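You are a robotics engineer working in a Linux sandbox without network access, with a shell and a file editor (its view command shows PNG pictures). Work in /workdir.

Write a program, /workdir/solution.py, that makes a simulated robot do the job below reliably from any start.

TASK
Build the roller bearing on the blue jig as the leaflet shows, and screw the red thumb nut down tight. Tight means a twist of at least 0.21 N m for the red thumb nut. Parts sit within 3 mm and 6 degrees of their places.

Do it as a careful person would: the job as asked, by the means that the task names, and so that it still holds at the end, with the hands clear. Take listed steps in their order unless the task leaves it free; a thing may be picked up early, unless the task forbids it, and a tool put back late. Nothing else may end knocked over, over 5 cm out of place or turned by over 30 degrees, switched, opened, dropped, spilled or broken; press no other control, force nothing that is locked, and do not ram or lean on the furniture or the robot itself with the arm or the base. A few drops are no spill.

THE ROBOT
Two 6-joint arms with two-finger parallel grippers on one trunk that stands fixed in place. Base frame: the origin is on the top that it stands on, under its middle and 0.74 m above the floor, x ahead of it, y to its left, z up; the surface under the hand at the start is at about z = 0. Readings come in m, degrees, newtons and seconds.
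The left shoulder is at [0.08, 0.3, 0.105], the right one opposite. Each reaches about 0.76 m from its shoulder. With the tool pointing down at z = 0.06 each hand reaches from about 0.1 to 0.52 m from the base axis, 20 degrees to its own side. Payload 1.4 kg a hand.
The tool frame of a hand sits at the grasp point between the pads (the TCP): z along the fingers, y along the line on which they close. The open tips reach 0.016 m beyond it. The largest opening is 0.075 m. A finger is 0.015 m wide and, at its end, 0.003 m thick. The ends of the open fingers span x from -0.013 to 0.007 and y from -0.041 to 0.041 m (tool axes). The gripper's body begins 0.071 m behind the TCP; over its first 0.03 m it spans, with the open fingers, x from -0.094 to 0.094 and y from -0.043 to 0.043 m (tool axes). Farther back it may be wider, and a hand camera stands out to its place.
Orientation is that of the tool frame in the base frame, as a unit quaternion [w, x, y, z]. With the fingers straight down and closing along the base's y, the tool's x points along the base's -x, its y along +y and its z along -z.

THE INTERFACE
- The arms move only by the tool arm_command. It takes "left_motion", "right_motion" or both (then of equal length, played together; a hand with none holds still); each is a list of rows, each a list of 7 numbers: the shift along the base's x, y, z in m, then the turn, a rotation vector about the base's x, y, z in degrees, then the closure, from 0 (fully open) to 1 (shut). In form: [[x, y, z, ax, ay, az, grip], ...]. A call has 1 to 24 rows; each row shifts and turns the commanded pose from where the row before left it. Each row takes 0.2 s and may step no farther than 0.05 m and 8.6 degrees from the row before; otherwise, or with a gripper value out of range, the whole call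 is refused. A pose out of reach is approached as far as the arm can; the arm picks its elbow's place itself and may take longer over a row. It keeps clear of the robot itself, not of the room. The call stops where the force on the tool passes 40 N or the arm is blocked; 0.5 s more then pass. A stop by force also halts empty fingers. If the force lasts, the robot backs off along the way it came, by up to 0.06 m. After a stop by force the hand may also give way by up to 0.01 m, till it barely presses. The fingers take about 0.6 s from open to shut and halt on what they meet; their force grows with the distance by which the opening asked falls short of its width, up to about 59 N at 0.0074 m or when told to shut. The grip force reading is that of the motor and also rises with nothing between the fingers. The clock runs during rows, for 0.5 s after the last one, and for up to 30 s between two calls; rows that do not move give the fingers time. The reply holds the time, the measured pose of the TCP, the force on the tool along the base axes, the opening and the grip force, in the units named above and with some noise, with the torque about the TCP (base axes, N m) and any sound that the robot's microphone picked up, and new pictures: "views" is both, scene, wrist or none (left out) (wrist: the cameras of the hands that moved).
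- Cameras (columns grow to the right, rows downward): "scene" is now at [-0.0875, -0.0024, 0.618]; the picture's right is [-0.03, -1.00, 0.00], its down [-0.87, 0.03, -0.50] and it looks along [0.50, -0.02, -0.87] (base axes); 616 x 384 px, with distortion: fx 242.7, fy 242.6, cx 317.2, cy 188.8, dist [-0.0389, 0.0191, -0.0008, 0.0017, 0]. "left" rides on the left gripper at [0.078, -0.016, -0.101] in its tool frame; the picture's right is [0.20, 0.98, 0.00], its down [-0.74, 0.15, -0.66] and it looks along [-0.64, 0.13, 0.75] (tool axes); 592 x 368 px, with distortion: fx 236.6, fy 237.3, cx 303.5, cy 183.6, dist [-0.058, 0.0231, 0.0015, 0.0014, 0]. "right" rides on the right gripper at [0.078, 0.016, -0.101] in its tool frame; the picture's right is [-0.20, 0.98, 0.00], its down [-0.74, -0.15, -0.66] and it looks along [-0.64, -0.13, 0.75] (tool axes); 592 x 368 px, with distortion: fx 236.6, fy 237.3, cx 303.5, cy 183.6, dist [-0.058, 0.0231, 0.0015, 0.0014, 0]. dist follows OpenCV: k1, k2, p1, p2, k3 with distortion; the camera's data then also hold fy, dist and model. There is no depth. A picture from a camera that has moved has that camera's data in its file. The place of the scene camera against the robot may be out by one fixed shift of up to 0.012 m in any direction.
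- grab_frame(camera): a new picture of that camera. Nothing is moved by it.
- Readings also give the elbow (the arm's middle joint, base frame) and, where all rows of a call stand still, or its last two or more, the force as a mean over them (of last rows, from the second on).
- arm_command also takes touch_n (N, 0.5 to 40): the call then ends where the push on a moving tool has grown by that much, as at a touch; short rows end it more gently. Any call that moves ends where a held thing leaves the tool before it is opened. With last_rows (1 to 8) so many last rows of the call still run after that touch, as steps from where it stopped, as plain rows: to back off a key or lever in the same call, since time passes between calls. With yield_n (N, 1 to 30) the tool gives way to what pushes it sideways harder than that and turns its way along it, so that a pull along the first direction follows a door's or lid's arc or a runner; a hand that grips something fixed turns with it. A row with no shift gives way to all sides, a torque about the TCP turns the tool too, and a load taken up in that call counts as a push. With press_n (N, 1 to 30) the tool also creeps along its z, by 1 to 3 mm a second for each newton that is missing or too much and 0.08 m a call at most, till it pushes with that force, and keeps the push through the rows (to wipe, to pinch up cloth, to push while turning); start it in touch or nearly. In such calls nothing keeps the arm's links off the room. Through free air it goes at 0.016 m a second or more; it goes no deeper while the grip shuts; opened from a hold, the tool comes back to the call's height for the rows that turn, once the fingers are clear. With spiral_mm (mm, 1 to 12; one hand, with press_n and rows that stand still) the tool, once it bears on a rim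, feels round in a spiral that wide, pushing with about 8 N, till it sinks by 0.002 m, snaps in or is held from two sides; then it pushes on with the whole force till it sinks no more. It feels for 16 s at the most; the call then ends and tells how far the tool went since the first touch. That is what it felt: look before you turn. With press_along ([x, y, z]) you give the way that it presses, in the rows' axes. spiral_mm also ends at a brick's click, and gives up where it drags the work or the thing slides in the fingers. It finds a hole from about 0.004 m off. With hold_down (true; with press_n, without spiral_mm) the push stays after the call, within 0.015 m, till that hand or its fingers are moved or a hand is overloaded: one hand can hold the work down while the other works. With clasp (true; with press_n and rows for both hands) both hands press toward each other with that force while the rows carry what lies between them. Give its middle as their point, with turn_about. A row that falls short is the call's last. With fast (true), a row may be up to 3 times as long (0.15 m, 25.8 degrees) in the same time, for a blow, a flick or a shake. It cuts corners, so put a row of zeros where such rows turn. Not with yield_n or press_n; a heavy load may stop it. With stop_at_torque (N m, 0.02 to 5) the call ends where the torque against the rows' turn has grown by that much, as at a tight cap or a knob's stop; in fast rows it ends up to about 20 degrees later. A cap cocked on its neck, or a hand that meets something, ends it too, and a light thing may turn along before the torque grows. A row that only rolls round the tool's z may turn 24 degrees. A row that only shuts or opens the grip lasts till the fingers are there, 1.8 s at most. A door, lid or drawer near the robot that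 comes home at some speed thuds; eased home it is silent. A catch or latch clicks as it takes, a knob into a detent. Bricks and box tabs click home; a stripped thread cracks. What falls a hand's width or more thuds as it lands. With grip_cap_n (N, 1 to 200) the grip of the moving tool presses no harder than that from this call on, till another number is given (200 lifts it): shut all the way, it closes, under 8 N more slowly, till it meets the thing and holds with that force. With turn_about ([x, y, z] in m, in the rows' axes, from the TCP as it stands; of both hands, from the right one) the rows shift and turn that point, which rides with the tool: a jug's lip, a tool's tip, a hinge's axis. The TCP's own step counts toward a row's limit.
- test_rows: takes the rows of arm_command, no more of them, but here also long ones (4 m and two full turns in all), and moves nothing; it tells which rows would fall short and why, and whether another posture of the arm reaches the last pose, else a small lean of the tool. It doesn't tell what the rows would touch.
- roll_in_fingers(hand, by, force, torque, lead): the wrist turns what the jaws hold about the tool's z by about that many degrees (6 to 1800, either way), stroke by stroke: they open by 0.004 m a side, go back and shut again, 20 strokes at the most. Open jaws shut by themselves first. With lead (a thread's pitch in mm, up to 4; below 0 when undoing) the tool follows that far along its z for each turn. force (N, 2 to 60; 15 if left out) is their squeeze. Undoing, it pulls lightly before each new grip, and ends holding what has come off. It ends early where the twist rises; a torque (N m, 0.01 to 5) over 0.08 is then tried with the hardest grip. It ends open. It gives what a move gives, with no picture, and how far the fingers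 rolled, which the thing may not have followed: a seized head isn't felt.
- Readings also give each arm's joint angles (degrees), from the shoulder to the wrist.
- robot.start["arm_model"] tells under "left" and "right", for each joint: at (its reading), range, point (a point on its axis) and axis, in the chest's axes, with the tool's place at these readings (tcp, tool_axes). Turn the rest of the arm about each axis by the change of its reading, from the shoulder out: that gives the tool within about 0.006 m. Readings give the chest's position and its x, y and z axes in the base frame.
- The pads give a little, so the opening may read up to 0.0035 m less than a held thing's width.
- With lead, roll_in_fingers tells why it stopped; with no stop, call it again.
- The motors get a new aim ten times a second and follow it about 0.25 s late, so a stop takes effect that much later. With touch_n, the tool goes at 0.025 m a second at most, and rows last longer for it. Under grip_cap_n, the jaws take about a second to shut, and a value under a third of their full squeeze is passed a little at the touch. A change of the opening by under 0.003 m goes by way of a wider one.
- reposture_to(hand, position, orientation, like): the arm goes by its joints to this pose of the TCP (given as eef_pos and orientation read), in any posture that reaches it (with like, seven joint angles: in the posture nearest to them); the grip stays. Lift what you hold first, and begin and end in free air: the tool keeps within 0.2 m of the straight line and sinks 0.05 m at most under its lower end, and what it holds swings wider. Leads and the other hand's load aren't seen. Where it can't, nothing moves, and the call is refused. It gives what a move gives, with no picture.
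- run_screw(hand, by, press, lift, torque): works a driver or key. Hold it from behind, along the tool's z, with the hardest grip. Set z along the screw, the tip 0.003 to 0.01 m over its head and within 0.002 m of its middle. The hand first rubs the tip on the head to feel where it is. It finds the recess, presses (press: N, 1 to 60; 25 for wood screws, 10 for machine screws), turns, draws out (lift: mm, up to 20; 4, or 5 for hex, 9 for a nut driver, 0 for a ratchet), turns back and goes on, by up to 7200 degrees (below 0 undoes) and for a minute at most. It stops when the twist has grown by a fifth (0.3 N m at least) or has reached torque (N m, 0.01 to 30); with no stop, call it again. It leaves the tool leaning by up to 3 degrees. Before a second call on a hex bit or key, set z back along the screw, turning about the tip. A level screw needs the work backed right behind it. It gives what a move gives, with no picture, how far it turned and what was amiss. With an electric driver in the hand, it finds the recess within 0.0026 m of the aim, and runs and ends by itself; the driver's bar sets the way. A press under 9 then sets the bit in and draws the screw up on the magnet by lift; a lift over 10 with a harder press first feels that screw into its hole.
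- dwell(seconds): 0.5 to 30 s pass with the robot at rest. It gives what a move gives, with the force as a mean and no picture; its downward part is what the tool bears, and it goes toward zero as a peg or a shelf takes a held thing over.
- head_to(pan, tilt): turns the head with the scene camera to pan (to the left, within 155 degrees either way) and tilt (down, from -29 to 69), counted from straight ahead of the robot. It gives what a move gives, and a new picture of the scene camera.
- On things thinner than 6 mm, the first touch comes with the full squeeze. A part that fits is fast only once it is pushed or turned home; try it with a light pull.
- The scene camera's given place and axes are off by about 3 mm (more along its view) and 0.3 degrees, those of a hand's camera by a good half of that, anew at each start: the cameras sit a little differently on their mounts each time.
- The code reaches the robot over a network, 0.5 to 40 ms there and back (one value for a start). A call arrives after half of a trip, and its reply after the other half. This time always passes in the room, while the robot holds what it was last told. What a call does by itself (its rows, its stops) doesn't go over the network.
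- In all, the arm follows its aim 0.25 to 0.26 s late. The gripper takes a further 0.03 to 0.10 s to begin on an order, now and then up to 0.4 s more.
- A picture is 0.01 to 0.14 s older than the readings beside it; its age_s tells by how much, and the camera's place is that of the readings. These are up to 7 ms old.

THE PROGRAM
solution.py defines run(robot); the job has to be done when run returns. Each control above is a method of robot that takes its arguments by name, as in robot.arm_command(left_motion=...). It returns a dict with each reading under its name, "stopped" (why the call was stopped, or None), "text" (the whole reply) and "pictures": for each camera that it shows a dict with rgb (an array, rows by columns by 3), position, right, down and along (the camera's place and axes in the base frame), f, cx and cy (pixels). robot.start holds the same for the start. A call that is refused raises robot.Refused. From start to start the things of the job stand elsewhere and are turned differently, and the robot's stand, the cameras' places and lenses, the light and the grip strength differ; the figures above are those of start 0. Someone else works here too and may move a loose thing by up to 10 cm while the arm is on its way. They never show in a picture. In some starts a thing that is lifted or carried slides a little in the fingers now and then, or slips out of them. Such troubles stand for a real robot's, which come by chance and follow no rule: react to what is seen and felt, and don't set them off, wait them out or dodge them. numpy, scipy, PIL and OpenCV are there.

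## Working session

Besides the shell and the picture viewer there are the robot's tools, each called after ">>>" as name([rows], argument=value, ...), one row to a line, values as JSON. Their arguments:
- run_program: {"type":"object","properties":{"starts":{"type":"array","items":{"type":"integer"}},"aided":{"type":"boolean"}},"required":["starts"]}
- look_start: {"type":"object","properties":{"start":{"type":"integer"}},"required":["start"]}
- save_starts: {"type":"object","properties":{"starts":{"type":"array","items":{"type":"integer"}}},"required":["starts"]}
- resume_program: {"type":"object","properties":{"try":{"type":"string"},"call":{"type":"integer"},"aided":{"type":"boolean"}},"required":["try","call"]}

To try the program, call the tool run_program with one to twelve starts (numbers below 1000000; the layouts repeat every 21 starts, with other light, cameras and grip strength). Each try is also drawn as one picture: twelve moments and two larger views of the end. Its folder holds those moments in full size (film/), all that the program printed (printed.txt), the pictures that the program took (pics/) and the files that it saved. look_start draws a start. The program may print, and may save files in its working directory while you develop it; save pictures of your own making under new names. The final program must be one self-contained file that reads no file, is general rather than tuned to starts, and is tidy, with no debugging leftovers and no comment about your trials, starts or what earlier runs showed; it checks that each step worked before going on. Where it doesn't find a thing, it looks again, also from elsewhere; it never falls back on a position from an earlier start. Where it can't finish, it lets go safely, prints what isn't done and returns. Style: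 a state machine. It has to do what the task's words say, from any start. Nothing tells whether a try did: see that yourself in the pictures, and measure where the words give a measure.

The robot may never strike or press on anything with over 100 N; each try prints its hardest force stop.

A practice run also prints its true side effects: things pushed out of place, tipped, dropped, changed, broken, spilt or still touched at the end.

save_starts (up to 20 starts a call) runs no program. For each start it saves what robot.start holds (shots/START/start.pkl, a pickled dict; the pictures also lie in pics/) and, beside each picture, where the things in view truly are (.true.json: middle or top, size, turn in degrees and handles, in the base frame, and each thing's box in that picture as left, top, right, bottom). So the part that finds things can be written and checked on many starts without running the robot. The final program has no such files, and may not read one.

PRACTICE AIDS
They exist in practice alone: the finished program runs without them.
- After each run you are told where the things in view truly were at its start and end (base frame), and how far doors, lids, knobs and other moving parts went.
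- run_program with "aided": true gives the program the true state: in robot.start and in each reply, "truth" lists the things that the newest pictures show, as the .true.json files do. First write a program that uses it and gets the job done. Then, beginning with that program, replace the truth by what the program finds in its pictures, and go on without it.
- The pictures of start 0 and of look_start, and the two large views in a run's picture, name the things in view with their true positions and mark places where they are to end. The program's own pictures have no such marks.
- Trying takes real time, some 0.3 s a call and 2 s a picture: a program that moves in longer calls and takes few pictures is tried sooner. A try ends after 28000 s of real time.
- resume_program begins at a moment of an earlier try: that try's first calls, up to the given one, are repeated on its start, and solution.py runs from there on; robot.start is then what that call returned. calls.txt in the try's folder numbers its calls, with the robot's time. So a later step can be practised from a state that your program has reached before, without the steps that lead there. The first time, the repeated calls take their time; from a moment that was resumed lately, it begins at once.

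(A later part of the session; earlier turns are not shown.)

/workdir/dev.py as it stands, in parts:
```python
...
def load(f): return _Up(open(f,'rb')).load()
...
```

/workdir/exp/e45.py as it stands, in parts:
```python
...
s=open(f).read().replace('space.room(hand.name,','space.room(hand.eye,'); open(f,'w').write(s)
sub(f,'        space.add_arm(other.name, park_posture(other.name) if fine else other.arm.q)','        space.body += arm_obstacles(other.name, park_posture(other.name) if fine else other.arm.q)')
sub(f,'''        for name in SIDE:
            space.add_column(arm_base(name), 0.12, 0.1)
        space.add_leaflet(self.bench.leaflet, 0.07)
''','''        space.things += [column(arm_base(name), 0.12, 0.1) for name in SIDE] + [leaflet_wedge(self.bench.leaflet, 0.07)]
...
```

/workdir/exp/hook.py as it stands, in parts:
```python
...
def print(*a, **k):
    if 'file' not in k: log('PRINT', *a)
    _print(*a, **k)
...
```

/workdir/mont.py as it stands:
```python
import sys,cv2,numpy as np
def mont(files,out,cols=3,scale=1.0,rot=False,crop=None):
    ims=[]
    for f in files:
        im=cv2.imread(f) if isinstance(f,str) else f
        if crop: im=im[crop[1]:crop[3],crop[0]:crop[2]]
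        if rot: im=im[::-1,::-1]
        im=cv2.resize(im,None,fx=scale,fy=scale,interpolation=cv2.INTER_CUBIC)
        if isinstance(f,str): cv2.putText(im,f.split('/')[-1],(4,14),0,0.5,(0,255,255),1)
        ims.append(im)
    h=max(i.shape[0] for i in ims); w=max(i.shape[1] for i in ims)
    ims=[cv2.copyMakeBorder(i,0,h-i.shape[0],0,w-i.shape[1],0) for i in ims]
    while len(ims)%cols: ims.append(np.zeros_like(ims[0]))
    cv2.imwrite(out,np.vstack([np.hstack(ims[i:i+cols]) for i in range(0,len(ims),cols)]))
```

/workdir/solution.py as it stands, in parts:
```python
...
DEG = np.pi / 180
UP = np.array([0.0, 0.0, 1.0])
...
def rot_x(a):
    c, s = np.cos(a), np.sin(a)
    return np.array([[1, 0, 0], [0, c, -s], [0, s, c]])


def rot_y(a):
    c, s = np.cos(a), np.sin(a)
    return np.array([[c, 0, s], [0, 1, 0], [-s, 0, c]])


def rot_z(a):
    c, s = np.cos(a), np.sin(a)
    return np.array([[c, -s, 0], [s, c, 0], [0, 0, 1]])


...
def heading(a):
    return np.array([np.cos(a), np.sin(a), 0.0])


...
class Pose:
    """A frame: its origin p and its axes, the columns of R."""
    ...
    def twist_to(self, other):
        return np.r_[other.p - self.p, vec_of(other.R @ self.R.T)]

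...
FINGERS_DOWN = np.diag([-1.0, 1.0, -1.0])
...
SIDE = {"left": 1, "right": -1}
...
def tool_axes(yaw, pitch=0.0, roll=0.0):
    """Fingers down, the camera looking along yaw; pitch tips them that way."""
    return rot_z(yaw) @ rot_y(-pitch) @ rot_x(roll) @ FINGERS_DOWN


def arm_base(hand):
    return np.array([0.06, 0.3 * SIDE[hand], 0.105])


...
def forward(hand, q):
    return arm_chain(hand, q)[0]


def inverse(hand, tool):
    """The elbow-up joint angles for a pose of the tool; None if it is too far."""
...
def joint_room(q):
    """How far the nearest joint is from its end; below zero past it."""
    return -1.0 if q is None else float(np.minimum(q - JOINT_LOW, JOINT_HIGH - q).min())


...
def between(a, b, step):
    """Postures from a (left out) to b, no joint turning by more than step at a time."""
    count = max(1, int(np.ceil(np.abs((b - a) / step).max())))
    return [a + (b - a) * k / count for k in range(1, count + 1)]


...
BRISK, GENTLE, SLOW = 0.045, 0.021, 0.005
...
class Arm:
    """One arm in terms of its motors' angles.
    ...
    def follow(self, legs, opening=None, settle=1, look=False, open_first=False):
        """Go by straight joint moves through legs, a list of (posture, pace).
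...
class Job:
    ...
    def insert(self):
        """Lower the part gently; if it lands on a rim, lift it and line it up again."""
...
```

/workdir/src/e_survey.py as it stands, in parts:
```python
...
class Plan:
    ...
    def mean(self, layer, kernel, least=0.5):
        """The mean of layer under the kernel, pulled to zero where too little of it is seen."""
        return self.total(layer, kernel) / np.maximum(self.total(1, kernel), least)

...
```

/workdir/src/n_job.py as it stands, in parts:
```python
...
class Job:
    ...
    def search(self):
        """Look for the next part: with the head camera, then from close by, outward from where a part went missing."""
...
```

```bash
cd /workdir && for r in 112 129 116 117; do echo == $r; grep -n -B9 "out of reach, approached" runs/035_start$r/trace.txt | grep -E "move|arm_command|PRINT" | cut -c1-210 | awk '/move/{m=$0} /arm_command/{a=$0} /PRINT/{print m; print a}' | cut -d']' -f2- | head -14; done
```

```text
== 112
    move ('left', 'angle ring', array([ 61.65, 169.57,   0.  ]), 'pitch 0', 'cost 0.20', 'q', array([-87.54, -26.45,  43.25,  65.  ,  -2.84, -42.08]), 'direct', True) cpu 0.7
     arm_command left 8 p [ 30.3 149.4  73.2] w 74.8 F [0.2, -2.7, 28.1] T -0.08 1.6s
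    move ('left', 'angle ring', array([ 62.97, 171.45,   0.  ]), 'pitch 0', 'cost 1.31', 'q', array([-81.88, -31.64,  45.89,  67.59,  -2.85, -66.41]), 'direct', True) cpu 1.2
     arm_command left 8 p [ 31.6 148.7  77.6] w 74.9 F [2.7, -0.5, 19.1] T -0.15 1.6s
    move ('left', 'angle ring', array([ 60.19, 169.88,   0.  ]), 'pitch 0', 'cost 1.32', 'q', array([-88.01, -26.71,  43.29,  65.14,  -2.74, -42.47]), 'direct', True) cpu 1.1
     arm_command left 9 p [ 28.6 150.   73. ] w 74.4 F [-0.4, -3.3, 29.5] T -0.09 1.7s
    move ('left', 'angle ring', array([ 63.14, 170.98,   0.  ]), 'pitch -22', 'cost 1.51', 'q', array([-62.02, -16.59,  44.47,  69.67, -18.89, -44.  ]), 'direct', False) cpu 8.7
     arm_command left 8 p [ 46.2 149.4  80. ] w 74.7 F [-0.2, 0.1, 0.3] T 0.02 1.3s
== 129
    move ('right', 'roller', array([  86.6 , -181.05,    0.  ]), 'pitch -15', 'cost 0.56', 'q', array([ 51.88, -15.92,  40.85,  76.5 ,  10.4 ,  37.88]), 'direct', False) cpu 4.9
     arm_command right 8 p [  84.4 -177.7   78.5] w 31.6 F [-0.8, 0.4, 1.8] T 0.02 1.7s
    move ('right', 'roller', array([  86.6 , -182.36,    0.  ]), 'pitch 0', 'cost 1.31', 'q', array([ 92.26, -27.82,  43.52,  73.25,   1.42, -40.67]), 'direct', False) cpu 5.2
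     arm_command right 9 p [  80.2 -181.8   79.4] w 31.6 F [-1.3, 1.2, 1.5] T -0.01 1.9s
    move ('left', 'roller', array([  88.01, -182.05,    0.  ]), 'pitch 40', 'cost 1.32', 'q', array([-82.57,  20.17,   5.17,  26.34, -16.55,  16.61]), 'direct', False) cpu 13.8
     arm_command left 8 p [  85.9 -173.5   64.7] w 32.2 F [-0.4, -0.6, 1.0] T 0.04 2.3s
    move ('left', 'roller', array([  88.01, -182.05,    0.  ]), 'pitch 40', 'cost 1.32', 'q', array([-82.57,  20.17,   5.17,  26.34, -16.55,  16.61]), 'direct', False) cpu 13.8
     arm_command right 7 p [  85.  -180.3   80.3] w 32.2 F [0.9, -0.5, -0.2] T 0.05 1.4s
    move ('left', 'roller', array([  88.01, -182.05,    0.  ]), 'pitch 40', 'cost 1.32', 'q', array([-82.57,  20.17,   5.17,  26.34, -16.55,  16.61]), 'direct', False) cpu 13.8
     arm_command right 7 p [  83.  -175.6   72.3] w 31.5 F [-0.1, -0.3, 1.1] T 0.05 1.6s
    move ('right', 'roller', array([  87.81, -181.99,    0.  ]), 'pitch -30', 'cost 2.10', 'q', array([122.58, -10.59,  43.82,  78.6 , -18.22, -36.44]), 'direct', False) cpu 6.4
     arm_command right 19 p [  76.5 -141.1  105.6] w 31.5 F [-0.2, 2.4, 0.6] T -0.08 11.2s
    move ('right', 'roller', array([  87.57, -182.43,    0.  ]), 'pitch -15', 'cost 2.30', 'q', array([101.41, -14.72,  39.61,  76.68,  -6.69, -30.7 ]), 'direct', False) cpu 6.8
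     arm_command right 7 p [  78.9 -180.1   81.6] w 31.5 F [1.2, 0.2, 0.9] T 0.0 2.2s
== 116
    move ('right', 'roller', array([ 126.55, -216.15,    0.  ]), 'pitch -30', 'cost 1.92', 'q', array([16.94, -6.77, 42.54, 79.61, 13.24, 28.42]), 'direct', False) cpu 4.0
     arm_command right 8 p [ 124.  -219.6   71.8] w 31.6 F [0.2, -0.3, 0.0] T 0.02 2.0s
    move ('right', 'roller', array([ 122.71, -214.3 ,    0.  ]), 'pitch -15', 'cost 1.96', 'q', array([ 86.43, -19.3 ,  43.34,  76.93, -10.04, -32.58]), 'direct', False) cpu 4.2
     arm_command right 7 p [ 117.4 -203.3   70.1] w 31.6 F [0.8, 0.6, 1.2] T 0.02 2.8s
== 117
    move ('right', 'roller', array([  48.2 , -171.59,    0.  ]), 'pitch -5', 'cost 0.26', 'q', array([110.24, -20.93,  41.49,  74.13,  -3.04, -43.81]), 'direct', False) cpu 2.1
     arm_command right 8 p [  58.4 -169.8   76.6] w 32.4 F [-0.9, 1.7, 1.3] T -0.01 1.5s
    move ('right', 'roller', array([  53.75, -172.08,    0.  ]), 'pitch -5', 'cost 0.28', 'q', array([ 73.06, -21.82,  41.95,  74.4 ,   3.78,  38.81]), 'direct', False) cpu 1.8
     arm_command right 8 p [  57.9 -174.4   79.8] w 32.4 F [0.7, 0.5, 0.9] T 0.04 2.2s
    move ('right', 'roller', array([  53.75, -172.08,    0.  ]), 'pitch -5', 'cost 0.28', 'q', array([ 73.06, -21.82,  41.95,  74.4 ,   3.78,  38.81]), 'direct', False) cpu 1.8
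     arm_command right 8 p [  58.9 -170.1   79.4] w 32.6 F [-0.7, -0.1, 2.0] T -0.01 2.3s
    move ('right', 'roller', array([  53.95, -172.65,    0.  ]), 'pitch 0', 'cost 2.51', 'q', array([109.79, -30.25,  45.35,  75.62,   0.26, -74.35]), 'direct', True) cpu 2.3
     arm_command right 8 p [  56.4 -168.7   78.8] w 32.6 F [-0.3, -0.2, 1.0] T -0.02 1.8s
    move ('right', 'roller', array([  54.06, -171.39,    0.  ]), 'pitch -30', 'cost 0.99', 'q', array([53.69, -4.31, 39.9 , 79.7 , 18.72, 30.41]), 'direct', False) cpu 4.7
     arm_command right 7 p [  60.9 -174.5   81.4] w 31.7 F [0.8, -0.5, 0.9] T 0.04 1.6s
    move ('right', 'roller', array([  53.24, -172.15,    0.  ]), 'pitch -5', 'cost 1.22', 'q', array([ 73.12, -21.77,  41.89,  74.48,   3.86,  38.81]), 'direct', False) cpu 5.9
     arm_command right 7 p [  56.5 -175.9   80.2] w 31.7 F [0.8, -0.1, 1.3] T 0.0 2.1s
    move ('right', 'roller', array([  52.64, -172.95,    0.  ]), 'pitch 0', 'cost 1.75', 'q', array([ 73.05, -30.7 ,  45.64,  76.  ,   0.43,  69.11]), 'direct', False) cpu 5.7
     arm_command right 9 p [  54.  -179.3   79.5] w 32.3 F [-1.4, 1.1, 1.3] T -0.02 2.6s
```

```bash
cd /workdir && grep -n "out of reach" runs/035_start116/calls.txt | head; sed -n 160,176p runs/035_start116/calls.txt | cut -c1-250; awk -F'[][]' '$2+0>=165 && $2+0<=172' runs/035_start116/trace.txt | cut -c1-220
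```

```text
160 458.6 s arm_command
161 460.2 s arm_command
162 461.3 s arm_command
163 462.4 s arm_command
164 463.6 s arm_command
165 466.0 s arm_command
166 468.6 s arm_command
167 475.7 s arm_command
168 478.3 s arm_command
169 479.2 s reposture_to
170 481.7 s arm_command
171 494.2 s arm_command
172 497.7 s arm_command
173 498.7 s reposture_to
174 501.2 s arm_command
175 511.1 s arm_command
176 514.0 s arm_command
[165  466.0]     arm_command right 9 p [335.6  47.7  62.6] w 13.5 F [0.7, 0.8, 0.3] T -0.04 3.5s
[165  466.0]       miss [ 0.03  0.49 -0.64  0.55 -0.    0.04] mm [-0.01  0.28 -0.72]
[165  466.0] == release 9
[166  468.6]     arm_command right 9 p [335.1  47.1 110.6] w 19.6 F [-1.1, -0.8, -0.5] T 0.01 3.9s
[166  468.6]       miss [ 0.05  0.01  0.13 -0.28 -0.01  0.06] mm [ 0.24  0.75 -0.63]
[166  468.6] == inspect 9
[166  468.6]       fit sight tray_shape sup 1.00 n 216 d [-0.34  2.66 -0.37] [ 0.34 -0.08  0.29]
[166  468.6]       fit sight jig_shape sup 0.98 n 100 d [-1.52  2.86  0.61] [0.34 0.1  0.19]
[166  468.6]       look bias [ 1.15 -1.78 -0.51] [-0.25 -0.03 -0.18]
[166  468.6]       fit watch_built filled_cage sup 0.88 n 88 d [-0.07  0.19  0.01] [ 0.    0.   -0.24]
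[166  468.6]       fit seated roller_shape sup 0.95 n 19 d [ 0.44 -0.44  0.09] [-0.  0.  0.]
[166  468.6] == choose 10
[166  468.6]    built [('inn', array([-0.47, -0.49]), 0.0), ('cag', array([-0.65,  0.25]), -0.4)] jig [321.1   69.63   0.  ] 0.1
[166  468.6]    move ('right', 'roller', array([ 126.55, -216.15,    0.  ]), 'pitch -30', 'cost 1.92', 'q', array([16.94, -6.77, 42.54, 79.61, 13.24, 28.42]), 'direct', False) cpu 4.0
[166  468.6] == approach 10
[167  475.7]     arm_command right 11 p [ 127.3 -219.9   79.6] w 31.6 F [0.1, 0.1, -0.1] T 0.01 6.3s
[167  475.7]       miss [-0.09  0.31  0.12  0.08 -0.5   0.27] mm [-0.61 -1.57 -0.84]
[167  475.7]       fit sight tray_shape sup 1.00 n 57 d [-2.21 -1.39  2.04] [-0.57 -0.22 -0.49]
[167  475.7]       look bias [ 0.42 -0.07 -0.18] [-0.04 -0.12  0.08]
[167  475.7] == grasp 10
[168  478.3]     arm_command right 8 p [ 124.  -219.6   71.8] w 31.6 F [0.2, -0.3, 0.0] T 0.02 2.0s
[168  478.3] PRINT Setback: the right arm stopped: right hand out of reach, approached as far as the arm can
[168  478.3] == recover 10
[169  479.2]     reposture_to right 0 p [ 166.  -196.6   84.4] w 31.6 F [-0.5, -0.5, -1.1] T 0.03 0.9s
[170  481.7]     arm_command right 10 p [ 124.6 -220.1  104.2] w 31.6 F [-0.2, 0.2, -0.4] T -0.04 3.1s
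[170  481.7]       miss [ 0.04 -0.12  0.21 -0.38 -0.01  0.04] mm [ 0.25  0.15 -1.18]
[170  481.7]       fit sight tray_shape sup 1.00 n 53 d [-0.78 -0.33  2.16] [-0.21 -0.42 -0.09]
[170  481.7]       look bias [ 0.12  0.01 -0.19] [-0.04  0.03 -0.05]
[170  481.7] == choose 10
[170  481.7]    built [('inn', array([-0.47, -0.49]), 0.0), ('cag', array([-0.65,  0.25]), -0.4)] jig [321.09  69.59   0.  ] 0.1
[170  481.7]    move ('right', 'roller', array([ 122.71, -214.3 ,    0.  ]), 'pitch -15', 'cost 1.96', 'q', array([ 86.43, -19.3 ,  43.34,  76.93, -10.04, -32.58]), 'direct', False) cpu 4.2
[170  481.7] == approach 10
[171  494.2]     arm_command right 22 p [ 117.9 -203.3   86.4] w 31.6 F [0.1, 0.0, -0.6] T -0.05 10.4s
[171  494.2]       miss [-0.19  0.14 -0.02  0.    0.32  0.08] mm [-0.63 -0.21 -0.42]
[171  494.2]       fit sight tray_shape sup 1.00 n 249 d [-0.59 -0.32  0.99] [-0.02 -0.08 -0.18]
[171  494.2]       fit sight jig_shape sup 0.98 n 79 d [-0.18  0.79  0.1 ] [ 0.18 -0.13  0.03]
[171  494.2]       look bias [-0.04 -0.04  0.07] [ 0.02  0.   -0.02]
[171  494.2] == grasp 10
[172  497.7]     arm_command right 7 p [ 117.4 -203.3   70.1] w 31.6 F [0.8, 0.6, 1.2] T 0.02 2.8s
[172  497.7] PRINT Setback: the right arm stopped: right hand out of reach, approached as far as the arm can
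[172  497.7] == recover 10
```

```bash
cd /workdir && ls runs/035_start112/film runs/035_start112/pics | tail -40; awk -F'[][]' '$2+0>=358 && $2+0<=363' runs/035_start112/trace.txt | cut -c1-220;  awk -F'[][]' '$2+0>=428 && $2+0<=441' runs/035_start112/trace.txt | cut -c1-220
```

```text
463_right.json
463_right.png
464_right.json
464_right.png
465_right.json
465_right.png
467_left.json
467_left.png
468_left.json
468_left.png
469_left.json
469_left.png
470_left.json
470_left.png
471_left.json
471_left.png
472_left.json
472_left.png
474_left.json
474_left.png
475_left.json
475_left.png
476_left.json
476_left.png
478_scene.json
478_scene.png
479_scene.json
479_scene.png
480_scene.json
480_scene.png
482_left.json
482_left.png
485_left.json
485_left.png
486_left.json
486_left.png
487_left.json
487_left.png
490_left.json
490_left.png
[358  851.9]     arm_command left 5 p [276.8  73.4  67.7] w 6.0 F [-0.4, -0.2, -3.5] T 0.0 3.9s
[358  851.9]       miss [ 0.1  -0.17 -0.15 -0.17  0.07  0.14] mm [ 1.75 -0.55  1.46]
[358  851.9] == release 14
[359  854.7]     arm_command left 8 p [278.7  75.5 116.1] w 12.2 F [0.5, -1.0, 0.9] T -0.01 4.7s
[359  854.7]       miss [ 0.06 -0.01 -0.2   0.04  0.09 -0.08] mm [ 0.89 -0.08  0.88]
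[359  854.7] == inspect 14
[359  854.7]       fit sight tray_shape sup 0.99 n 254 d [ 0.43 -0.88 -0.33] [-0.26  0.   -0.08]
[359  854.7]       fit sight jig_shape sup 0.80 n 90 d [ 0.5   0.12 -0.21] [-0.17 -0.2   0.11]
[359  854.7]       look bias [-0.44 -0.11  0.17] [ 0.02  0.03 -0.1 ]
[359  854.7]       fit watch_built filled_cage sup 0.72 n 97 d [-0.14 -0.3  -0.05] [-0.01  0.01 -0.32]
[359  854.7]       fit seated outer_ring_shape sup 0.94 n 118 d [-0.17 -0.15  0.18] [ 0.01 -0.02 -0.  ]
[359  854.7] == choose 15
[359  854.7]    built [('inn', array([-0.34, -0.3 ]), 0.0), ('cag', array([-0.12, -0.27]), 0.4)] jig [323.14 121.32   0.  ] -0.0
[359  854.7]    move ('left', 'angle ring', array([ 61.65, 169.57,   0.  ]), 'pitch 0', 'cost 0.20', 'q', array([-87.54, -26.45,  43.25,  65.  ,  -2.84, -42.08]), 'direct', True) cpu 0.7
[359  854.7] == approach 15
[360  858.5]     arm_command left 10 p [ 31.2 144.   88. ] w 74.8 F [0.7, 0.5, 0.3] T 0.0 4.2s
[360  858.5]       miss [ 0.7  -0.7   0.14  0.26  0.01  0.86] mm [2.35 1.59 0.92]
[360  858.5]       fit sight jig_shape sup 1.00 n 18 d [ 0.26 -1.91  2.27] [-0.45  0.14  0.26]
[360  858.5]       look bias [-0.  0.  0.] [-0. -0.  0.]
[360  858.5] == grasp 15
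[361  860.4]     arm_command left 8 p [ 30.3 149.4  73.2] w 74.8 F [0.2, -2.7, 28.1] T -0.08 1.6s
[361  860.4] PRINT Setback: the left arm stopped: left hand out of reach, approached as far as the arm can
[361  860.4] == recover 15
[362  861.3]     reposture_to left 0 p [ 48.  124.7  92.7] w 74.9 F [-1.2, 0.4, 0.6] T 0.04 1.1s
[363  864.1]     arm_command left 11 p [ 30.9 151.3 117.5] w 74.9 F [-1.0, 0.8, 0.3] T 0.03 3.5s
[363  864.1]       miss [ 0.19 -0.63  0.14 -0.01 -0.25  0.09] mm [-0.23  0.58  0.96]
[363  864.1]       fit sight tray_shape sup 1.00 n 18 d [ 1.46 -1.    2.81] [-0.24 -0.28 -0.08]
[363  864.1]       fit sight jig_shape sup 1.00 n 32 d [ 1.   -1.58  2.57] [-0.32 -0.24 -0.36]
[363  864.1]       look bias [-0.66  0.86 -0.78] [0.3  0.2  0.01]
[363  864.1] == choose 15
[363  864.1]    built [('inn', array([-0.34, -0.3 ]), 0.0), ('cag', array([-0.12, -0.27]), 0.4)] jig [323.16 121.31   0.  ] -0.0
[363  864.1]    move ('left', 'angle ring', array([ 63.11, 171.32,   0.  ]), 'pitch 0', 'cost 1.06', 'q', array([-115.82,  -28.12,   43.92,   65.64,   -2.39,   49.64]), 'direct', True) cpu 1.3
[363  864.1] == approach 15
[363  864.1] PRINT Setback: no free way for the left arm
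[363  864.1] == recover 15
[428 1127.3]     head_to {'pan': -45, 'tilt': 62}
[428 1127.3]       fit sight tray_shape sup 1.00 n 263 d [ 6.97 -0.26  6.74] [0.1  0.03 0.01]
[428 1127.3]       fit sight jig_shape sup 0.88 n 133 d [ 6.35 -0.76  6.93] [ 0.11 -0.43  0.05]
[428 1127.3]       fit sight tray_shape sup 0.98 n 259 d [5.97 3.54 3.4 ] [ 0.22 -0.36  0.03]
[428 1127.3]       fit sight jig_shape sup 0.91 n 129 d [3.77 3.86 7.  ] [-0.37 -0.02  0.04]
[428 1127.3]       fit sight tray_shape sup 0.97 n 255 d [ 7.27 -6.34  4.58] [-0.12 -0.45 -0.  ]
[428 1127.3]       fit sight jig_shape sup 0.92 n 131 d [ 6.53 -5.81  4.61] [-0.17 -0.36  0.06]
[428 1127.3] == choose 15 [('cla', 152, -179), ('ang', 60, 170), ('thu', 480, 25)]
[428 1127.3]    built [('inn', array([-0.34, -0.3 ]), 0.0), ('cag', array([-0.12, -0.27]), 0.4)] jig [322.51 121.14   0.  ] 0.0
[428 1127.3]    move ('left', 'angle ring', array([ 59.84, 169.89,   0.  ]), 'pitch 0', 'cost 1.80', 'q', array([-116.55,  -27.75,   43.66,   65.43,   -2.24,   49.08]), 'direct', True) cpu 1.5
[428 1127.3] == approach 15
[429 1141.7]     arm_command left 24 p [162.5 148.  108.8] w 74.7 F [0.5, -1.2, 1.7] T 0.03 10.8s
[430 1144.4]     arm_command left 11 p [ 11.1 145.8  86.7] w 74.7 F [-0.2, -0.2, 0.3] T 0.0 3.6s
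[430 1144.4]       miss [ 0.01 -0.78  0.25 -0.81 -0.23 -0.26] mm [-1.78 -1.84  0.73]
[430 1144.4]       look bias [0. 0. 0.] [0. 0. 0.]
[430 1144.4] == grasp 15
[431 1147.1]     arm_command left 9 p [ 16.  148.3  76.8] w 74.6 F [1.4, -0.5, 6.5] T 0.03 STOP stopped in row 6 (left hand): the force on the tool passed its limit at 44 N (the readings are from after the stop) (hand on
[431 1147.1] PRINT Setback: the left arm stopped: stopped in row 6 (left hand): the force on the tool passed its limit at 44 N (the readings are from after the stop) (hand on the robot's body); the commanded pose is now 
[431 1147.1] == recover 15
[432 1147.9]     reposture_to left 0 p [ 16.4 147.9  76.9] w 74.7 F [0.0, -0.7, 2.3] T 0.0 1.0s
[433 1150.3]     arm_command left 9 p [ 16.6 150.  114. ] w 74.7 F [-0.1, -0.4, -0.1] T 0.0 3.2s
[433 1150.3]       miss [ 0.07  0.11  0.37 -0.15 -0.31  0.26] mm [-0.25  0.82 -2.01]
[433 1150.3]       look bias [0. 0. 0.] [ 0. -0. -0.]
[433 1150.3] == choose 15
[433 1150.3]    built [('inn', array([-0.34, -0.3 ]), 0.0), ('cag', array([-0.12, -0.27]), 0.4)] jig [322.51 121.14   0.  ] 0.0
[433 1150.3]    move ('left', 'angle ring', array([ 64.94, 166.72,   0.  ]), 'pitch 0', 'cost 1.97', 'q', array([-81.01, -30.51,  45.33,  66.97,  -2.8 , -65.38]), 'direct', True) cpu 2.0
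[433 1150.3] == approach 15
[433 1150.3] PRINT Setback: no free way for the left arm
[433 1150.3] == recover 15
[434 1155.2]     arm_command left 5 p [ 17.3 151.9 114.4] w 74.7 F [-1.1, 1.1, -1.3] T 0.02 5.0s
[434 1155.2]       miss [-0.02 -0.05  0.49 -0.12 -0.08 -0.08] mm [ 0.3   1.44 -2.12]
[434 1155.2]       look bias [0. 0. 0.] [-0.  0.  0.]
[434 1155.2] == choose 15
[434 1155.2]    built [('inn', array([-0.34, -0.3 ]), 0.0), ('cag', array([-0.12, -0.27]), 0.4)] jig [322.51 121.14   0.  ] 0.0
[434 1155.2]    move ('left', 'angle ring', array([ 64.72, 166.87,   0.  ]), 'pitch -22', 'cost 1.82', 'q', array([-134.96,  -14.38,   42.25,   69.39,   13.43,   43.52]), 'direct', False) cpu 10.1
[434 1155.2] == approach 15
[435 1167.9]     arm_command left 7 p [ 10.7 155.2  74.6] w 74.7 F [0.2, -0.9, 0.2] T 0.0 10.3s
[435 1167.9]       miss [ 0.21 -0.05  0.37 -0.13 -0.37  0.34] mm [ 0.76  1.23 -1.65]
[435 1167.9]       look bias [0. 0. 0.] [-0. -0.  0.]
[435 1167.9] == grasp 15
[436 1170.6]     arm_command left 8 p [  9.8 158.4  66.5] w 74.6 F [-2.5, -1.7, 4.4] T 0.09 STOP stopped in row 6 (left hand): the force on the tool passed its limit at 46 N (the readings are from after the stop) (hand o
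[436 1170.6] PRINT Setback: the left arm stopped: stopped in row 6 (left hand): the force on the tool passed its limit at 46 N (the readings are from after the stop) (hand on the robot's body); the commanded pose is now 
[436 1170.6] == recover 15
[437 1171.4]     reposture_to left 0 p [ 10.1 158.5  67. ] w 74.7 F [-3.0, -0.9, 3.4] T 0.07 0.9s
[438 1173.6]     arm_command left 8 p [ 10.6 159.4 106.8] w 74.7 F [0.2, -0.8, -1.0] T 0.01 3.0s
[438 1173.6]       miss [-0.1  -0.64  0.29 -0.25 -0.   -0.  ] mm [0.04 0.33 0.03]
[438 1173.6]       look bias [0. 0. 0.] [ 0. -0. -0.]
[438 1173.6] == choose 15
[438 1173.6]    built [('inn', array([-0.34, -0.3 ]), 0.0), ('cag', array([-0.12, -0.27]), 0.4)] jig [322.51 121.14   0.  ] 0.0
[438 1173.6]    move None cpu 0.7
[438 1173.6] == search 15
[438 1173.6] PRINT Setback: no free way for the left arm
[438 1173.6] == give_up 15
[439 1177.0]     arm_command left 4 p [ 10.4 159.5 107. ] w 74.7 F [0.9, 0.0, -0.4] T 0.01 4.7s
[439 1177.0]       miss [ 0.1   0.04  0.19 -0.35 -0.08  0.03] mm [-0.26 -0.26 -1.2 ]
[440 1182.8]     arm_command left 24 p [247.4 436.  134.4] w 74.7 F [-2.1, -0.4, -1.8] T 0.02 5.0s
[441 1185.3]     arm_command left 10 p [ 10.3 575.6 146.9] w 74.7 F [0.3, -1.3, -1.6] T 0.02 2.2s
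[441 1185.3]       miss [-0.09  0.22  0.48 -0.29  0.41  0.06] mm [-0.71 -0.59 -3.12]
[441 1185.3] PRINT Not done: angle ring, clamp disc, thumb nut
[441 1185.3] end
```

View /workdir/runs/035_start112/film.png

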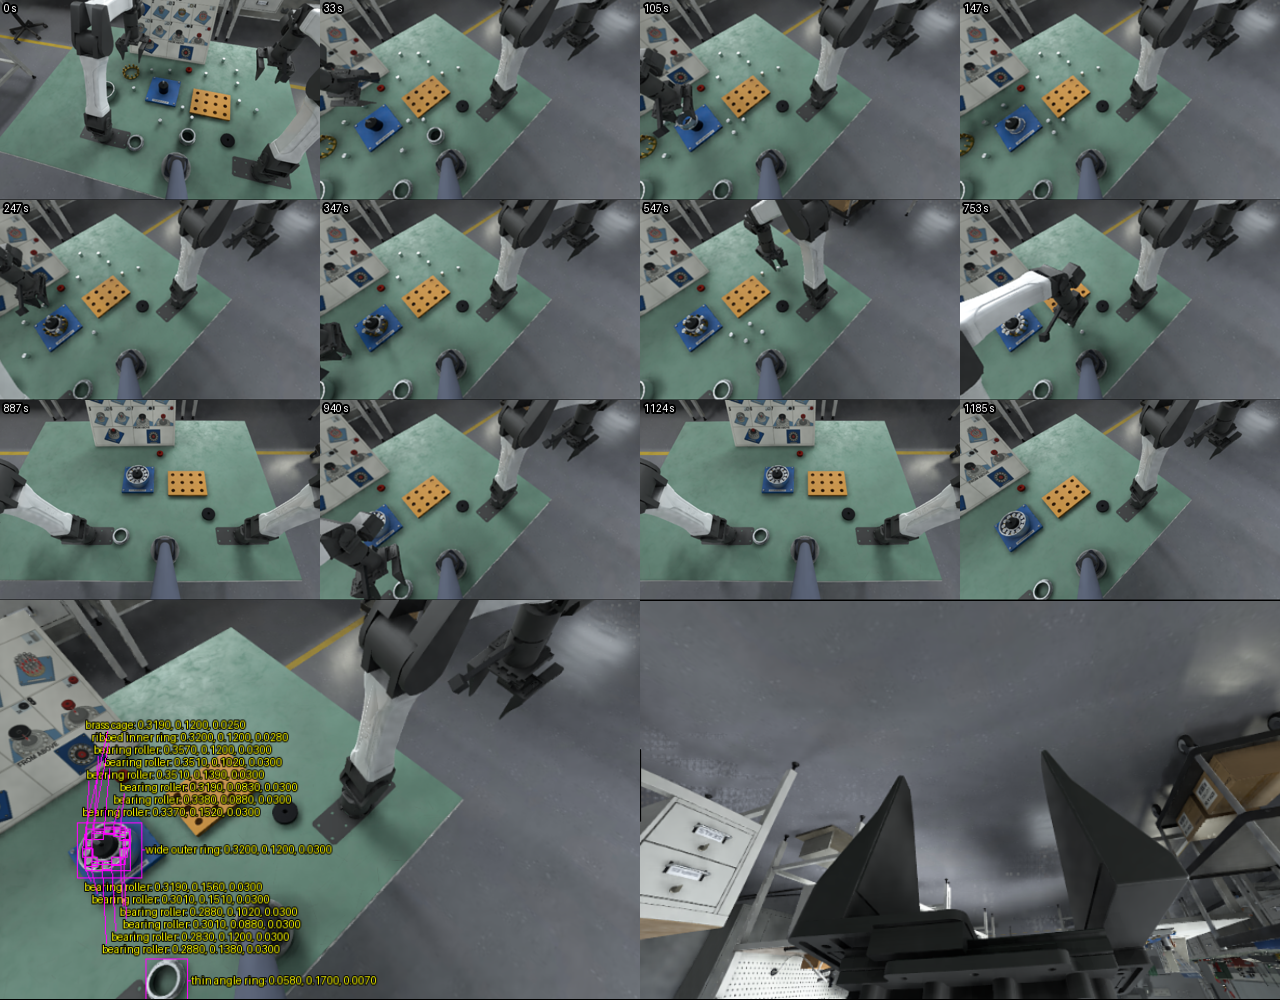

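```bash
cd /workdir && grep -l test_rows exp/*.py; grep -l -i "fall short\|falls short\|would" runs/*/printed.txt | head; for f in $(grep -l test_rows exp/*.py | tail -1); do cat $f; done
```

```text
exp/t_q2.py
exp/t_rows.py
runs/004_start0/printed.txt
runs/031_start3/printed.txt
runs/033_start3/printed.txt
import pickle
def run(robot):
    arms={n:Arm(robot,n) for n in SIDE}; R=arms['right']; L=arms['left']; out=[]
    R.follow([(park_posture('right'),BRISK)])
    L.follow([(inverse('left',Pose((0.25,0.0,0.14),tool_axes(-50*DEG,10*DEG))),BRISK)],0.032)
    def probe(arm,poses,tag):
        qs=[inverse(arm.name,p) for p in poses]; qs=[q for q in qs if joint_room(q)>0]
        if len(qs)<2: return
        P=[forward(arm.name,q) for q in [arm.aim]+qs]
        rows=[[*(a.twist_to(b)/np.repeat([1,DEG],3)).tolist(),arm.grip] for a,b in zip(P,P[1:])]
        try: r=robot.test_rows(**{arm.name+'_motion':rows})
        except robot.Refused as e: print(tag,'refused',e); return
        out.append((tag,qs,r['text'],R.q,L.q))
        if len(out)<3: print(tag,r['text'][:600],list(r))
    for x in (0.06,0.10,0.14):
        for yaw,pitch in ((15,0),(-80,0),(-80,25),(-30,10),(-130,10),(-175,0)):
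            for z in (0.03,0.09):
                probe(L,[Pose((x,y,z),tool_axes(yaw*DEG,pitch*DEG)) for y in np.arange(-0.11,-0.25,-0.006)],('other',x,yaw,pitch,z))
    for a in (0,45,90):
        for yaw in (0,-90,-150,60):
            probe(L,[Pose(heading(a*DEG)*r+UP*0.03,tool_axes(yaw*DEG,0)) for r in np.arange(0.2,0.06,-0.006)],('trunk',a,yaw))
    for a in (0,-60):
        for yaw in (0,-90,90):
            for pitch in (0,-20):
                probe(L,[Pose(arm_base('left')*[1,1,0]+heading(a*DEG)*r+UP*0.03,tool_axes((a+yaw)*DEG,pitch*DEG)) for r in np.arange(0.22,0.08,-0.006)],('own',a,yaw,pitch))
    pickle.dump(out,open('rows.pkl','wb')); print(len(out))
```

```bash
cd /workdir && cut -c1-900 runs/033_start3/printed.txt | head -20; python3 - <<'E'
import pickle,re
out=pickle.load(open('runs/033_start3/rows.pkl','rb'))
print(len(out))
for o in out[::9]: print(o[0],len(o[1]),o[2][:500].replace('\n',' | '))
E
```

```text
down every row is in reach
down+up left hand would fall short: row 9 (row 9: the arm would meet the robot's body; short by 0.018 m and 2.0 degrees; another posture of the arm reaches the last pose)
down+up shut left hand would fall short: row 9 (row 9: the arm would meet the robot's body; short by 0.018 m and 2.0 degrees; another posture of the arm reaches the last pose)
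up left hand would fall short: row 1 (row 1: the arm would meet the robot's body; short by 0.016 m and 2.0 degrees; another posture of the arm reaches the last pose)
0.0134
up shut left hand would fall short: row 1 (row 1: the arm would meet the robot's body; short by 0.021 m and 2.0 degrees; another posture of the arm reaches the last pose)
retrace every row is in reach
the left arm stopped: left hand out of reach, approached as far as the arm can time_s: 14.8
left_eef_pos: [0.0798, -0.1719, 0.0367]
left_orientation: [0.2, 0.743, 0.567, -0.293]
left_ft_force: [0.8, -0.2, 0.0]
left_ft_torque: [0.01, -0.02, 0.01]
left_gripper_width: 0.0134
left_finger_force: 54.2
left_joint angles: [83.4, 23.2, 0.0, 103.9, 14.2, 73.7, -16.2]
left_elbow: [0.0744, 0.1768, 0.3492]
left hand out of reach, approached as far as the arm can: row 1 (row 1: the arm would meet the robot's body; short by 0.02 m and 2.0 degrees)
right_eef_pos: [0.01, -0.5744, 0.1492]
right_orientation: [0.051, 0.765, 0.639, -0.064]
right_ft_force: [-0.2, 0.1, -0.1]Traceback (most recent call last):
  File "<stdin>", line 2, in <module>
FileNotFoundError: [Errno 2] No such file or directory: 'runs/033_start3/rows.pkl'
```

```bash
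cd /workdir && ls runs/031_start3 runs/033_start3; cut -c1-900 runs/031_start3/printed.txt | head -8; python3 - <<'E'
import pickle,re
out=pickle.load(open('runs/031_start3/rows.pkl','rb'))
print(len(out))
for o in out[::7]: print(o[0],len(o[1]),o[2][:400].replace('\n',' | '))
E
```

```text
runs/031_start3:
calls.txt
film
film.png
pics
printed.txt
rows.pkl
solution.py

runs/033_start3:
calls.txt
film
film.png
pics
printed.txt
solution.py
('other', 0.06, 15, 0, 0.03) left hand would fall short: row 9, 10, 11, 12, 13, 14, 15, 16, 17, 18 (row 9: the arm would meet the robot's body; short by 0.003 m and 0.0 degrees; no clear posture reaches the last pose from here) ['stopped', 'text', 'left hand would fall short', 'pictures']
('other', 0.06, 15, 0, 0.09) every row is in reach ['stopped', 'text', 'every row is in reach', 'pictures']
57
57
('other', 0.06, 15, 0, 0.03) 18 left hand would fall short: row 9, 10, 11, 12, 13, 14, 15, 16, 17, 18 (row 9: the arm would meet the robot's body; short by 0.003 m and 0.0 degrees; no clear posture reaches the last pose from here)
('other', 0.06, -30, 10, 0.09) 11 every row is in reach
('other', 0.1, -80, 0, 0.03) 9 left hand would fall short: row 7, 8, 9 (row 7: the arm would meet the robot's body; short by 0.007 m and 0.0 degrees; no clear posture reaches the last pose from here; it does with the tool turned by [-12.0, 9.0, 0.0] degrees about the base axes)
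('other', 0.1, -130, 10, 0.09) 11 every row is in reach
('other', 0.14, -80, 25, 0.09) 22 every row is in reach
('trunk', 0, 0) 24 left hand would fall short: row 18, 19, 20, 21, 22, 23, 24 (row 18: the arm would meet the robot's body; short by 0.006 m and 0.0 degrees; no clear posture reaches the last pose from here; it does with the tool turned by [11.0, 11.0, 0.0] degrees about the base axes)
('trunk', 90, 0) 24 left hand would fall short: row 1, 2, 3, 4, 5, 6, 7, 8, 22, 23, 24 (row 1: the arm would meet the robot's body; short by 0.059 m and 9.0 degrees; no clear posture reaches the last pose from here)
('own', 0, 90, 0) 24 left hand would fall short: row 20, 21, 22, 23, 24 (row 20: the arm would meet the robot's body; short by 0.006 m and 0.0 degrees; no clear posture reaches the last pose from here; it does with the tool turned by [0.0, 30.0, 0.0] degrees about the base axes)
('own', -60, 90, -20) 24 left hand would fall short: row 19, 20, 21, 22, 23, 24 (row 19: the arm would meet the robot's body; short by 0.005 m and 0.0 degrees; no clear posture reaches the last pose from here)
```

```bash
cd /workdir && cat > exp/t_q4.py <<'E'
import pickle,time
def run(robot):
    arms={n:Arm(robot,n) for n in SIDE}; R=arms['right']; L=arms['left']; out=[]; rng=np.random.default_rng(1); t0=time.time()
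    def probe(arm,poses,tag):
        qs=[inverse(arm.name,p) for p in poses]; ok=[joint_room(q)>1*DEG for q in qs]
        if not any(ok): return 0
        a=ok.index(True); b=ok.index(False,a) if False in ok[a:] else len(ok); qs=qs[a:b]
        if len(qs)<6: return 0
        way=between(arm.aim,qs[0],1e9 if 0 else np.abs(qs[0]-arm.aim).max()/2.99)[:-1]
        P=[forward(arm.name,q) for q in [arm.aim]+way+qs]
        rows=[[*(a.twist_to(b)/np.repeat([1,DEG],3)).tolist(),arm.grip] for a,b in zip(P,P[1:])]
        try: r=robot.test_rows(**{arm.name+'_motion':rows})
        except robot.Refused as e: print(tag,'refused',e); return 0
        out.append((tag,arm.name,np.array(way+qs),r['text'],R.q,L.q,arm.opening)); return 1
    U=rng.uniform
    def place(arm,swing,opening,r=0.3,z=0.14,pitch=10):
        arm.follow([(inverse(arm.name,Pose(arm_base(arm.name)*[1,1,0]+heading(swing*DEG)*r+UP*z,tool_axes(swing*DEG,pitch*DEG))),BRISK)],opening)
    def axes(a,pitches,J6=110): return rot_z(a)@rot_y(-U(*pitches)*DEG)@rot_x(U(-25,25)*DEG*(U()<0.6))@rot_z(U(-J6,J6)*DEG)@FINGERS_DOWN
    def own(arm,swing,n):
        k=0
        while k<n:
            a=(swing+U(-20,20))*DEG; A=axes(a,(-28,15)); z=U(0.008,0.05) if U()<0.6 else U(0.05,0.13)
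            k+=probe(arm,[Pose(arm_base(arm.name)*[1,1,0]+heading(a)*r+UP*z,A) for r in np.linspace(0.23,0.07,22)],'own')
    place(R,-100,0.075,0.28,0.15)
    for swing,op in ((0,0.075),(-45,0.032),(60,0.032),(100,0.075)): place(L,swing,op); own(L,swing,45)
    print('own',time.time()-t0,flush=True); pickle.dump(out,open('rows.pkl','wb'))
    place(L,0,0.032); place(L,-55,0.032,0.42,0.14,15)
    k=0
    while k<130:
        d=heading(U(0,90)*DEG); end=arm_base('right')*[1,1,0]+UP*(U(0.008,0.05) if U()<0.7 else U(0.05,0.12))+np.array([U(-.02,.02),U(0,.04),0]); v=end+d*0.12-arm_base('left'); A=axes(np.arctan2(v[1],v[0]),(-5,45))
        k+=probe(L,[Pose(end+d*r,A) for r in np.linspace(0.2,0.04,22)],'other')
    print('other',time.time()-t0,flush=True); pickle.dump(out,open('rows.pkl','wb'))
    place(L,-55,0.075,0.27,0.14,5); k=0
    while k<80:
        d=heading(U(-20,100)*DEG); end=UP*(U(0.008,0.05) if U()<0.6 else U(0.05,0.14)); v=end+d*0.1-arm_base('left'); A=axes(np.arctan2(v[1],v[0]),(-10,30))
        k+=probe(L,[Pose(end+d*r,A) for r in np.linspace(0.19,0.03,22)],'trunk')
    print('trunk',time.time()-t0,flush=True); pickle.dump(out,open('rows.pkl','wb'))
    place(L,-90,0.032,0.2,0.1,-5); own(L,-90,45)
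    place(L,0,0.075); place(L,100,0.075,0.28,0.15); place(R,0,0.032); own(R,0,30);place(R,45,0.075); own(R,45,30)
    print('all',time.time()-t0,flush=True); pickle.dump(out,open('rows.pkl','wb')); print(len(out))
E
cat src/*.py exp/t_q4.py > solution.py; python3 - <<'E'
import sys; sys.path.insert(0,'/workdir')
from dev import *
for sw,r,z,p in ((-55,0.42,0.14,15),(-55,0.27,0.14,5),(-90,0.2,0.1,-5),(0,0.3,0.14,10)):
    print(inverse('left',Pose(arm_base('left')*[1,1,0]+heading(sw*DEG)*r+UP*z,tool_axes(sw*DEG,p*DEG)))/DEG)
E
```

```text
[-55.      30.2975 -28.0991  72.8016   0.      -0.    ]
[-55.       4.5841   5.7527  74.6632   0.       0.    ]
[-90.      -1.138   22.5072  73.6308  -0.      -0.    ]
[ 0.      6.5112  3.3868 70.102   0.     -0.    ]
```

>>> run_program(starts=[3,112], aided=true)

```text
start 3: the program crashed; ended at 44 s after 401 calls; force stops 0; side effects: none; picture: runs/036_start3/film.png
truly, at the start (base frame, m): bearing roller middle [0.143, 0.238, 0.013], turned -41.0 degrees; bearing roller middle [0.423, -0.119, 0.013], turned 56.0 degrees; bearing roller middle [0.401, -0.163, 0.013], turned -143.0 degrees; bearing roller middle [0.141, 0.152, 0.013], turned 156.0 degrees; bearing roller middle [0.214, 0.091, 0.013], turned 160.0 degrees; bearing roller middle [0.364, -0.035, 0.013], turned 67.0 degrees; bearing roller middle [0.311, 0.199, 0.013], turned -110.0 degrees; bearing roller middle [0.086, -0.18, 0.013], turned -119.0 degrees; bearing roller middle [0.297, -0.288, 0.013], turned -60.0 degrees; bearing roller middle [0.144, -0.034, 0.013], turned -49.0 degrees; bearing roller middle [0.489, -0.243, 0.013], turned -142.0 degrees; bearing roller middle [0.123, -0.164, 0.013], turned -138.0 degrees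; ribbed inner ring middle [0.449, 0.027, 0.016], turned 43.0 degrees; brass cage middle [0.238, 0.233, 0.013], turned 2.0 degrees; wide outer ring middle [0.309, 0.375, 0.018], turned -40.0 degrees; clamp disc middle [0.383, 0.23, 0.005], turned 159.0 degrees
truly, at the end (base frame, m): bearing roller middle [0.143, 0.238, 0.013], turned -41.0 degrees; bearing roller middle [0.423, -0.119, 0.013], turned 56.0 degrees; bearing roller middle [0.401, -0.163, 0.013], turned -143.0 degrees; bearing roller middle [0.141, 0.152, 0.013], turned 156.0 degrees; bearing roller middle [0.364, -0.035, 0.013], turned 67.0 degrees; bearing roller middle [0.086, -0.18, 0.013], turned -119.0 degrees; bearing roller middle [0.297, -0.288, 0.013], turned -60.0 degrees; bearing roller middle [0.489, -0.243, 0.013], turned -142.0 degrees; bearing roller middle [0.123, -0.164, 0.013], turned -138.0 degrees; ribbed inner ring middle [0.449, 0.027, 0.016], turned 43.0 degrees; brass cage middle [0.238, 0.233, 0.013], turned 2.0 degrees; wide outer ring middle [0.309, 0.375, 0.018], turned -40.0 degrees; thin angle ring middle [0.153, 0.398, 0.007], turned 179.0 degrees; clamp disc middle [0.383, 0.23, 0.005], turned 159.0 degrees; red thumb nut middle [0.424, -0.306, 0.008], turned -143.0 degrees; roller rack middle [0.3, -0.15, 0.006], turned -90.0 degrees
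own 84.91874241828918
other 143.19163870811462
trunk 191.1701204776764
Traceback (most recent call last):
  File "solution.py", line 2446, in run
    place(L,-90,0.032,0.2,0.1,-5); own(L,-90,45)
    ~~~~~^^^^^^^^^^^^^^^^^^^^^^^^
  File "solution.py", line 2425, in place
    arm.follow([(inverse(arm.name,Pose(arm_base(arm.name)*[1,1,0]+heading(swing*DEG)*r+UP*z,tool_axes(swing*DEG,pitch*DEG))),BRISK)],opening)
    ~~~~~~~~~~^^^^^^^^^^^^^^^^^^^^^^^^^^^^^^^^^^^^^^^^^^^^^^^^^^^^^^^^^^^^^^^^^^^^^^^^^^^^^^^^^^^^^^^^^^^^^^^^^^^^^^^^^^^^^^^^^^^^^^^^^^^^^^^
  File "solution.py", line 1060, in follow
    self.send(aims[1:], grips, passed[1:-1], look)
    ~~~~~~~~~^^^^^^^^^^^^^^^^^^^^^^^^^^^^^^^^^^^^^
  File "solution.py", line 1022, in send
    raise Setback(f"the {self.name} arm stopped: {stop}")
<run_path>.Setback: the left arm stopped: left hand out of reach, approached as far as the arm can

start 112: the program crashed; ended at 36 s after 401 calls; force stops 0; side effects: none; picture: runs/036_start112/film.png
truly, at the start (base frame, m): bearing roller middle [0.44, 0.117, 0.013], turned -26.0 degrees; bearing roller middle [0.305, -0.294, 0.013], turned 5.0 degrees; bearing roller middle [0.461, -0.061, 0.013], turned 65.0 degrees; bearing roller middle [0.583, -0.145, 0.013], turned 114.0 degrees; bearing roller middle [0.295, 0.257, 0.013], turned 116.0 degrees; bearing roller middle [0.423, 0.206, 0.013], turned 119.0 degrees; bearing roller middle [0.164, 0.097, 0.013], turned 33.0 degrees; bearing roller middle [0.516, -0.211, 0.013], turned -87.0 degrees; bearing roller middle [0.335, -0.221, 0.013], turned 85.0 degrees; bearing roller middle [0.246, 0.019, 0.013], turned -132.0 degrees; bearing roller middle [0.435, -0.214, 0.013], turned -51.0 degrees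; bearing roller middle [0.207, -0.027, 0.013], turned -133.0 degrees; ribbed inner ring middle [0.126, -0.023, 0.016], turned -79.0 degrees; brass cage middle [0.394, 0.308, 0.013], turned -76.0 degrees; wide outer ring middle [0.245, 0.382, 0.018], turned -173.0 degrees; thin angle ring middle [0.058, 0.17, 0.007], turned 105.0 degrees
truly, at the end (base frame, m): bearing roller middle [0.44, 0.117, 0.013], turned -26.0 degrees; bearing roller middle [0.305, -0.294, 0.013], turned 5.0 degrees; bearing roller middle [0.461, -0.061, 0.013], turned 65.0 degrees; bearing roller middle [0.583, -0.145, 0.013], turned 114.0 degrees; bearing roller middle [0.423, 0.206, 0.013], turned 119.0 degrees; bearing roller middle [0.516, -0.211, 0.013], turned -87.0 degrees; bearing roller middle [0.335, -0.221, 0.013], turned 85.0 degrees; bearing roller middle [0.435, -0.214, 0.013], turned -51.0 degrees; ribbed inner ring middle [0.126, -0.023, 0.016], turned -79.0 degrees; brass cage middle [0.394, 0.308, 0.013], turned -76.0 degrees; wide outer ring middle [0.245, 0.382, 0.018], turned -173.0 degrees; thin angle ring middle [0.058, 0.17, 0.007], turned 105.0 degrees; clamp disc middle [0.15, -0.18, 0.005], turned -99.0 degrees; red thumb nut middle [0.475, 0.024, 0.008], turned 85.0 degrees; roller rack middle [0.3, -0.1, 0.006], turned -90.0 degrees
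own 80.85084891319275
other 139.07978081703186
trunk 185.06015753746033
Traceback (most recent call last):
  File "solution.py", line 2446, in run
    place(L,-90,0.032,0.2,0.1,-5); own(L,-90,45)
    ~~~~~^^^^^^^^^^^^^^^^^^^^^^^^
  File "solution.py", line 2425, in place
    arm.follow([(inverse(arm.name,Pose(arm_base(arm.name)*[1,1,0]+heading(swing*DEG)*r+UP*z,tool_axes(swing*DEG,pitch*DEG))),BRISK)],opening)
    ~~~~~~~~~~^^^^^^^^^^^^^^^^^^^^^^^^^^^^^^^^^^^^^^^^^^^^^^^^^^^^^^^^^^^^^^^^^^^^^^^^^^^^^^^^^^^^^^^^^^^^^^^^^^^^^^^^^^^^^^^^^^^^^^^^^^^^^^^
  File "solution.py", line 1060, in follow
    self.send(aims[1:], grips, passed[1:-1], look)
    ~~~~~~~~~^^^^^^^^^^^^^^^^^^^^^^^^^^^^^^^^^^^^^
  File "solution.py", line 1022, in send
    raise Setback(f"the {self.name} arm stopped: {stop}")
<run_path>.Setback: the left arm stopped: left hand out of reach, approached as far as the arm can
```

```bash
cd /workdir && cat > exp/k1.py <<'E'
import sys; sys.path.insert(0,'/workdir')
from dev import *
import re
def rows(run):
    res=[]
    for tag,name,qs,text,Rq,Lq,op in pickle.load(open(f'runs/{run}/rows.pkl','rb')):
        m=re.search(r'fall short: row ([\d, ]+) \(row (\d+): ([^;]*); short by ([\d.]+) m and ([\d.]+)',text)
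        bad=[int(x)-1 for x in m.group(1).split(',')] if m else []
        res.append(dict(tag=tag,name=name,qs=qs,bad=bad,why=m and m.group(3),short=m and float(m.group(4)),deg=m and float(m.group(5)),other=Rq if name=='left' else Lq,op=op,text=text))
    return res
if __name__=='__main__':
    A,B=rows('036_start3'),rows('036_start112')
    import collections; print(collections.Counter((a['tag'],a['why']) for a in A))
    same=[(a['bad'][:1]==b['bad'][:1], abs((a['short'] or 0)-(b['short'] or 0))) for a,b in zip(A,B)]
    print(np.mean([s[0] for s in same]),np.percentile([s[1] for s in same if s[0]],[50,90,100]))
    print(collections.Counter((a['tag'],a['bad'][0] if a['bad'] else None) for a in A if not a['bad'] or a['bad'][0]<4))
    print(collections.Counter(a['deg'] for a in A))
    for a,b in list(zip(A,B))[::25]: print(a['tag'],len(a['qs']),a['bad'][:2],a['short'],a['deg'],'|',b['bad'][:2],b['short'])
E
python3 exp/k1.py
```

```text
Counter({('own', "the arm would meet the robot's body"): 163, ('other', "the arm would meet the robot's body"): 79, ('trunk', "the arm would meet the robot's body"): 78, ('other', None): 31, ('other', 'the arm would meet the other arm'): 20, ('own', None): 17, ('trunk', None): 2})
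0.9564102564102565 [0.    0.001 0.002]
Counter({('other', None): 31, ('trunk', 2): 26, ('own', None): 17, ('other', 2): 11, ('trunk', 1): 4, ('trunk', None): 2})
Counter({0.0: 299, None: 50, 4.0: 7, 2.0: 3, 8.0: 3, 7.0: 3, 5.0: 3, 3.0: 3, 1.0: 3, 37.0: 2, 16.0: 2, 23.0: 1, 35.0: 1, 14.0: 1, 25.0: 1, 18.0: 1, 27.0: 1, 12.0: 1, 21.0: 1, 6.0: 1, 17.0: 1, 9.0: 1, 32.0: 1})
own 24 [14, 15] 0.01 0.0 | [13, 14] 0.004
own 24 [15, 16] 0.009 0.0 | [15, 16] 0.009
own 24 [17, 18] 0.007 0.0 | [17, 18] 0.007
own 24 [21, 22] 0.009 0.0 | [21, 22] 0.01
own 24 [21, 22] 0.003 0.0 | [22, 23] 0.011
own 22 [17, 18] 0.009 0.0 | [17, 18] 0.009
own 24 [13, 14] 0.007 0.0 | [13, 14] 0.007
own 24 [19, 20] 0.006 0.0 | [19, 20] 0.006
other 21 [12, 13] 0.004 0.0 | [12, 13] 0.004
other 9 [2, 3] 0.028 8.0 | [2, 3] 0.028
other 10 [] None None | [] None
other 24 [] None None | [] None
other 24 [16, 17] 0.009 0.0 | [16, 17] 0.01
trunk 21 [2, 3] 0.011 5.0 | [2, 3] 0.01
trunk 24 [18, 19] 0.005 0.0 | [18, 19] 0.004
trunk 24 [14, 15] 0.008 0.0 | [14, 15] 0.008
```

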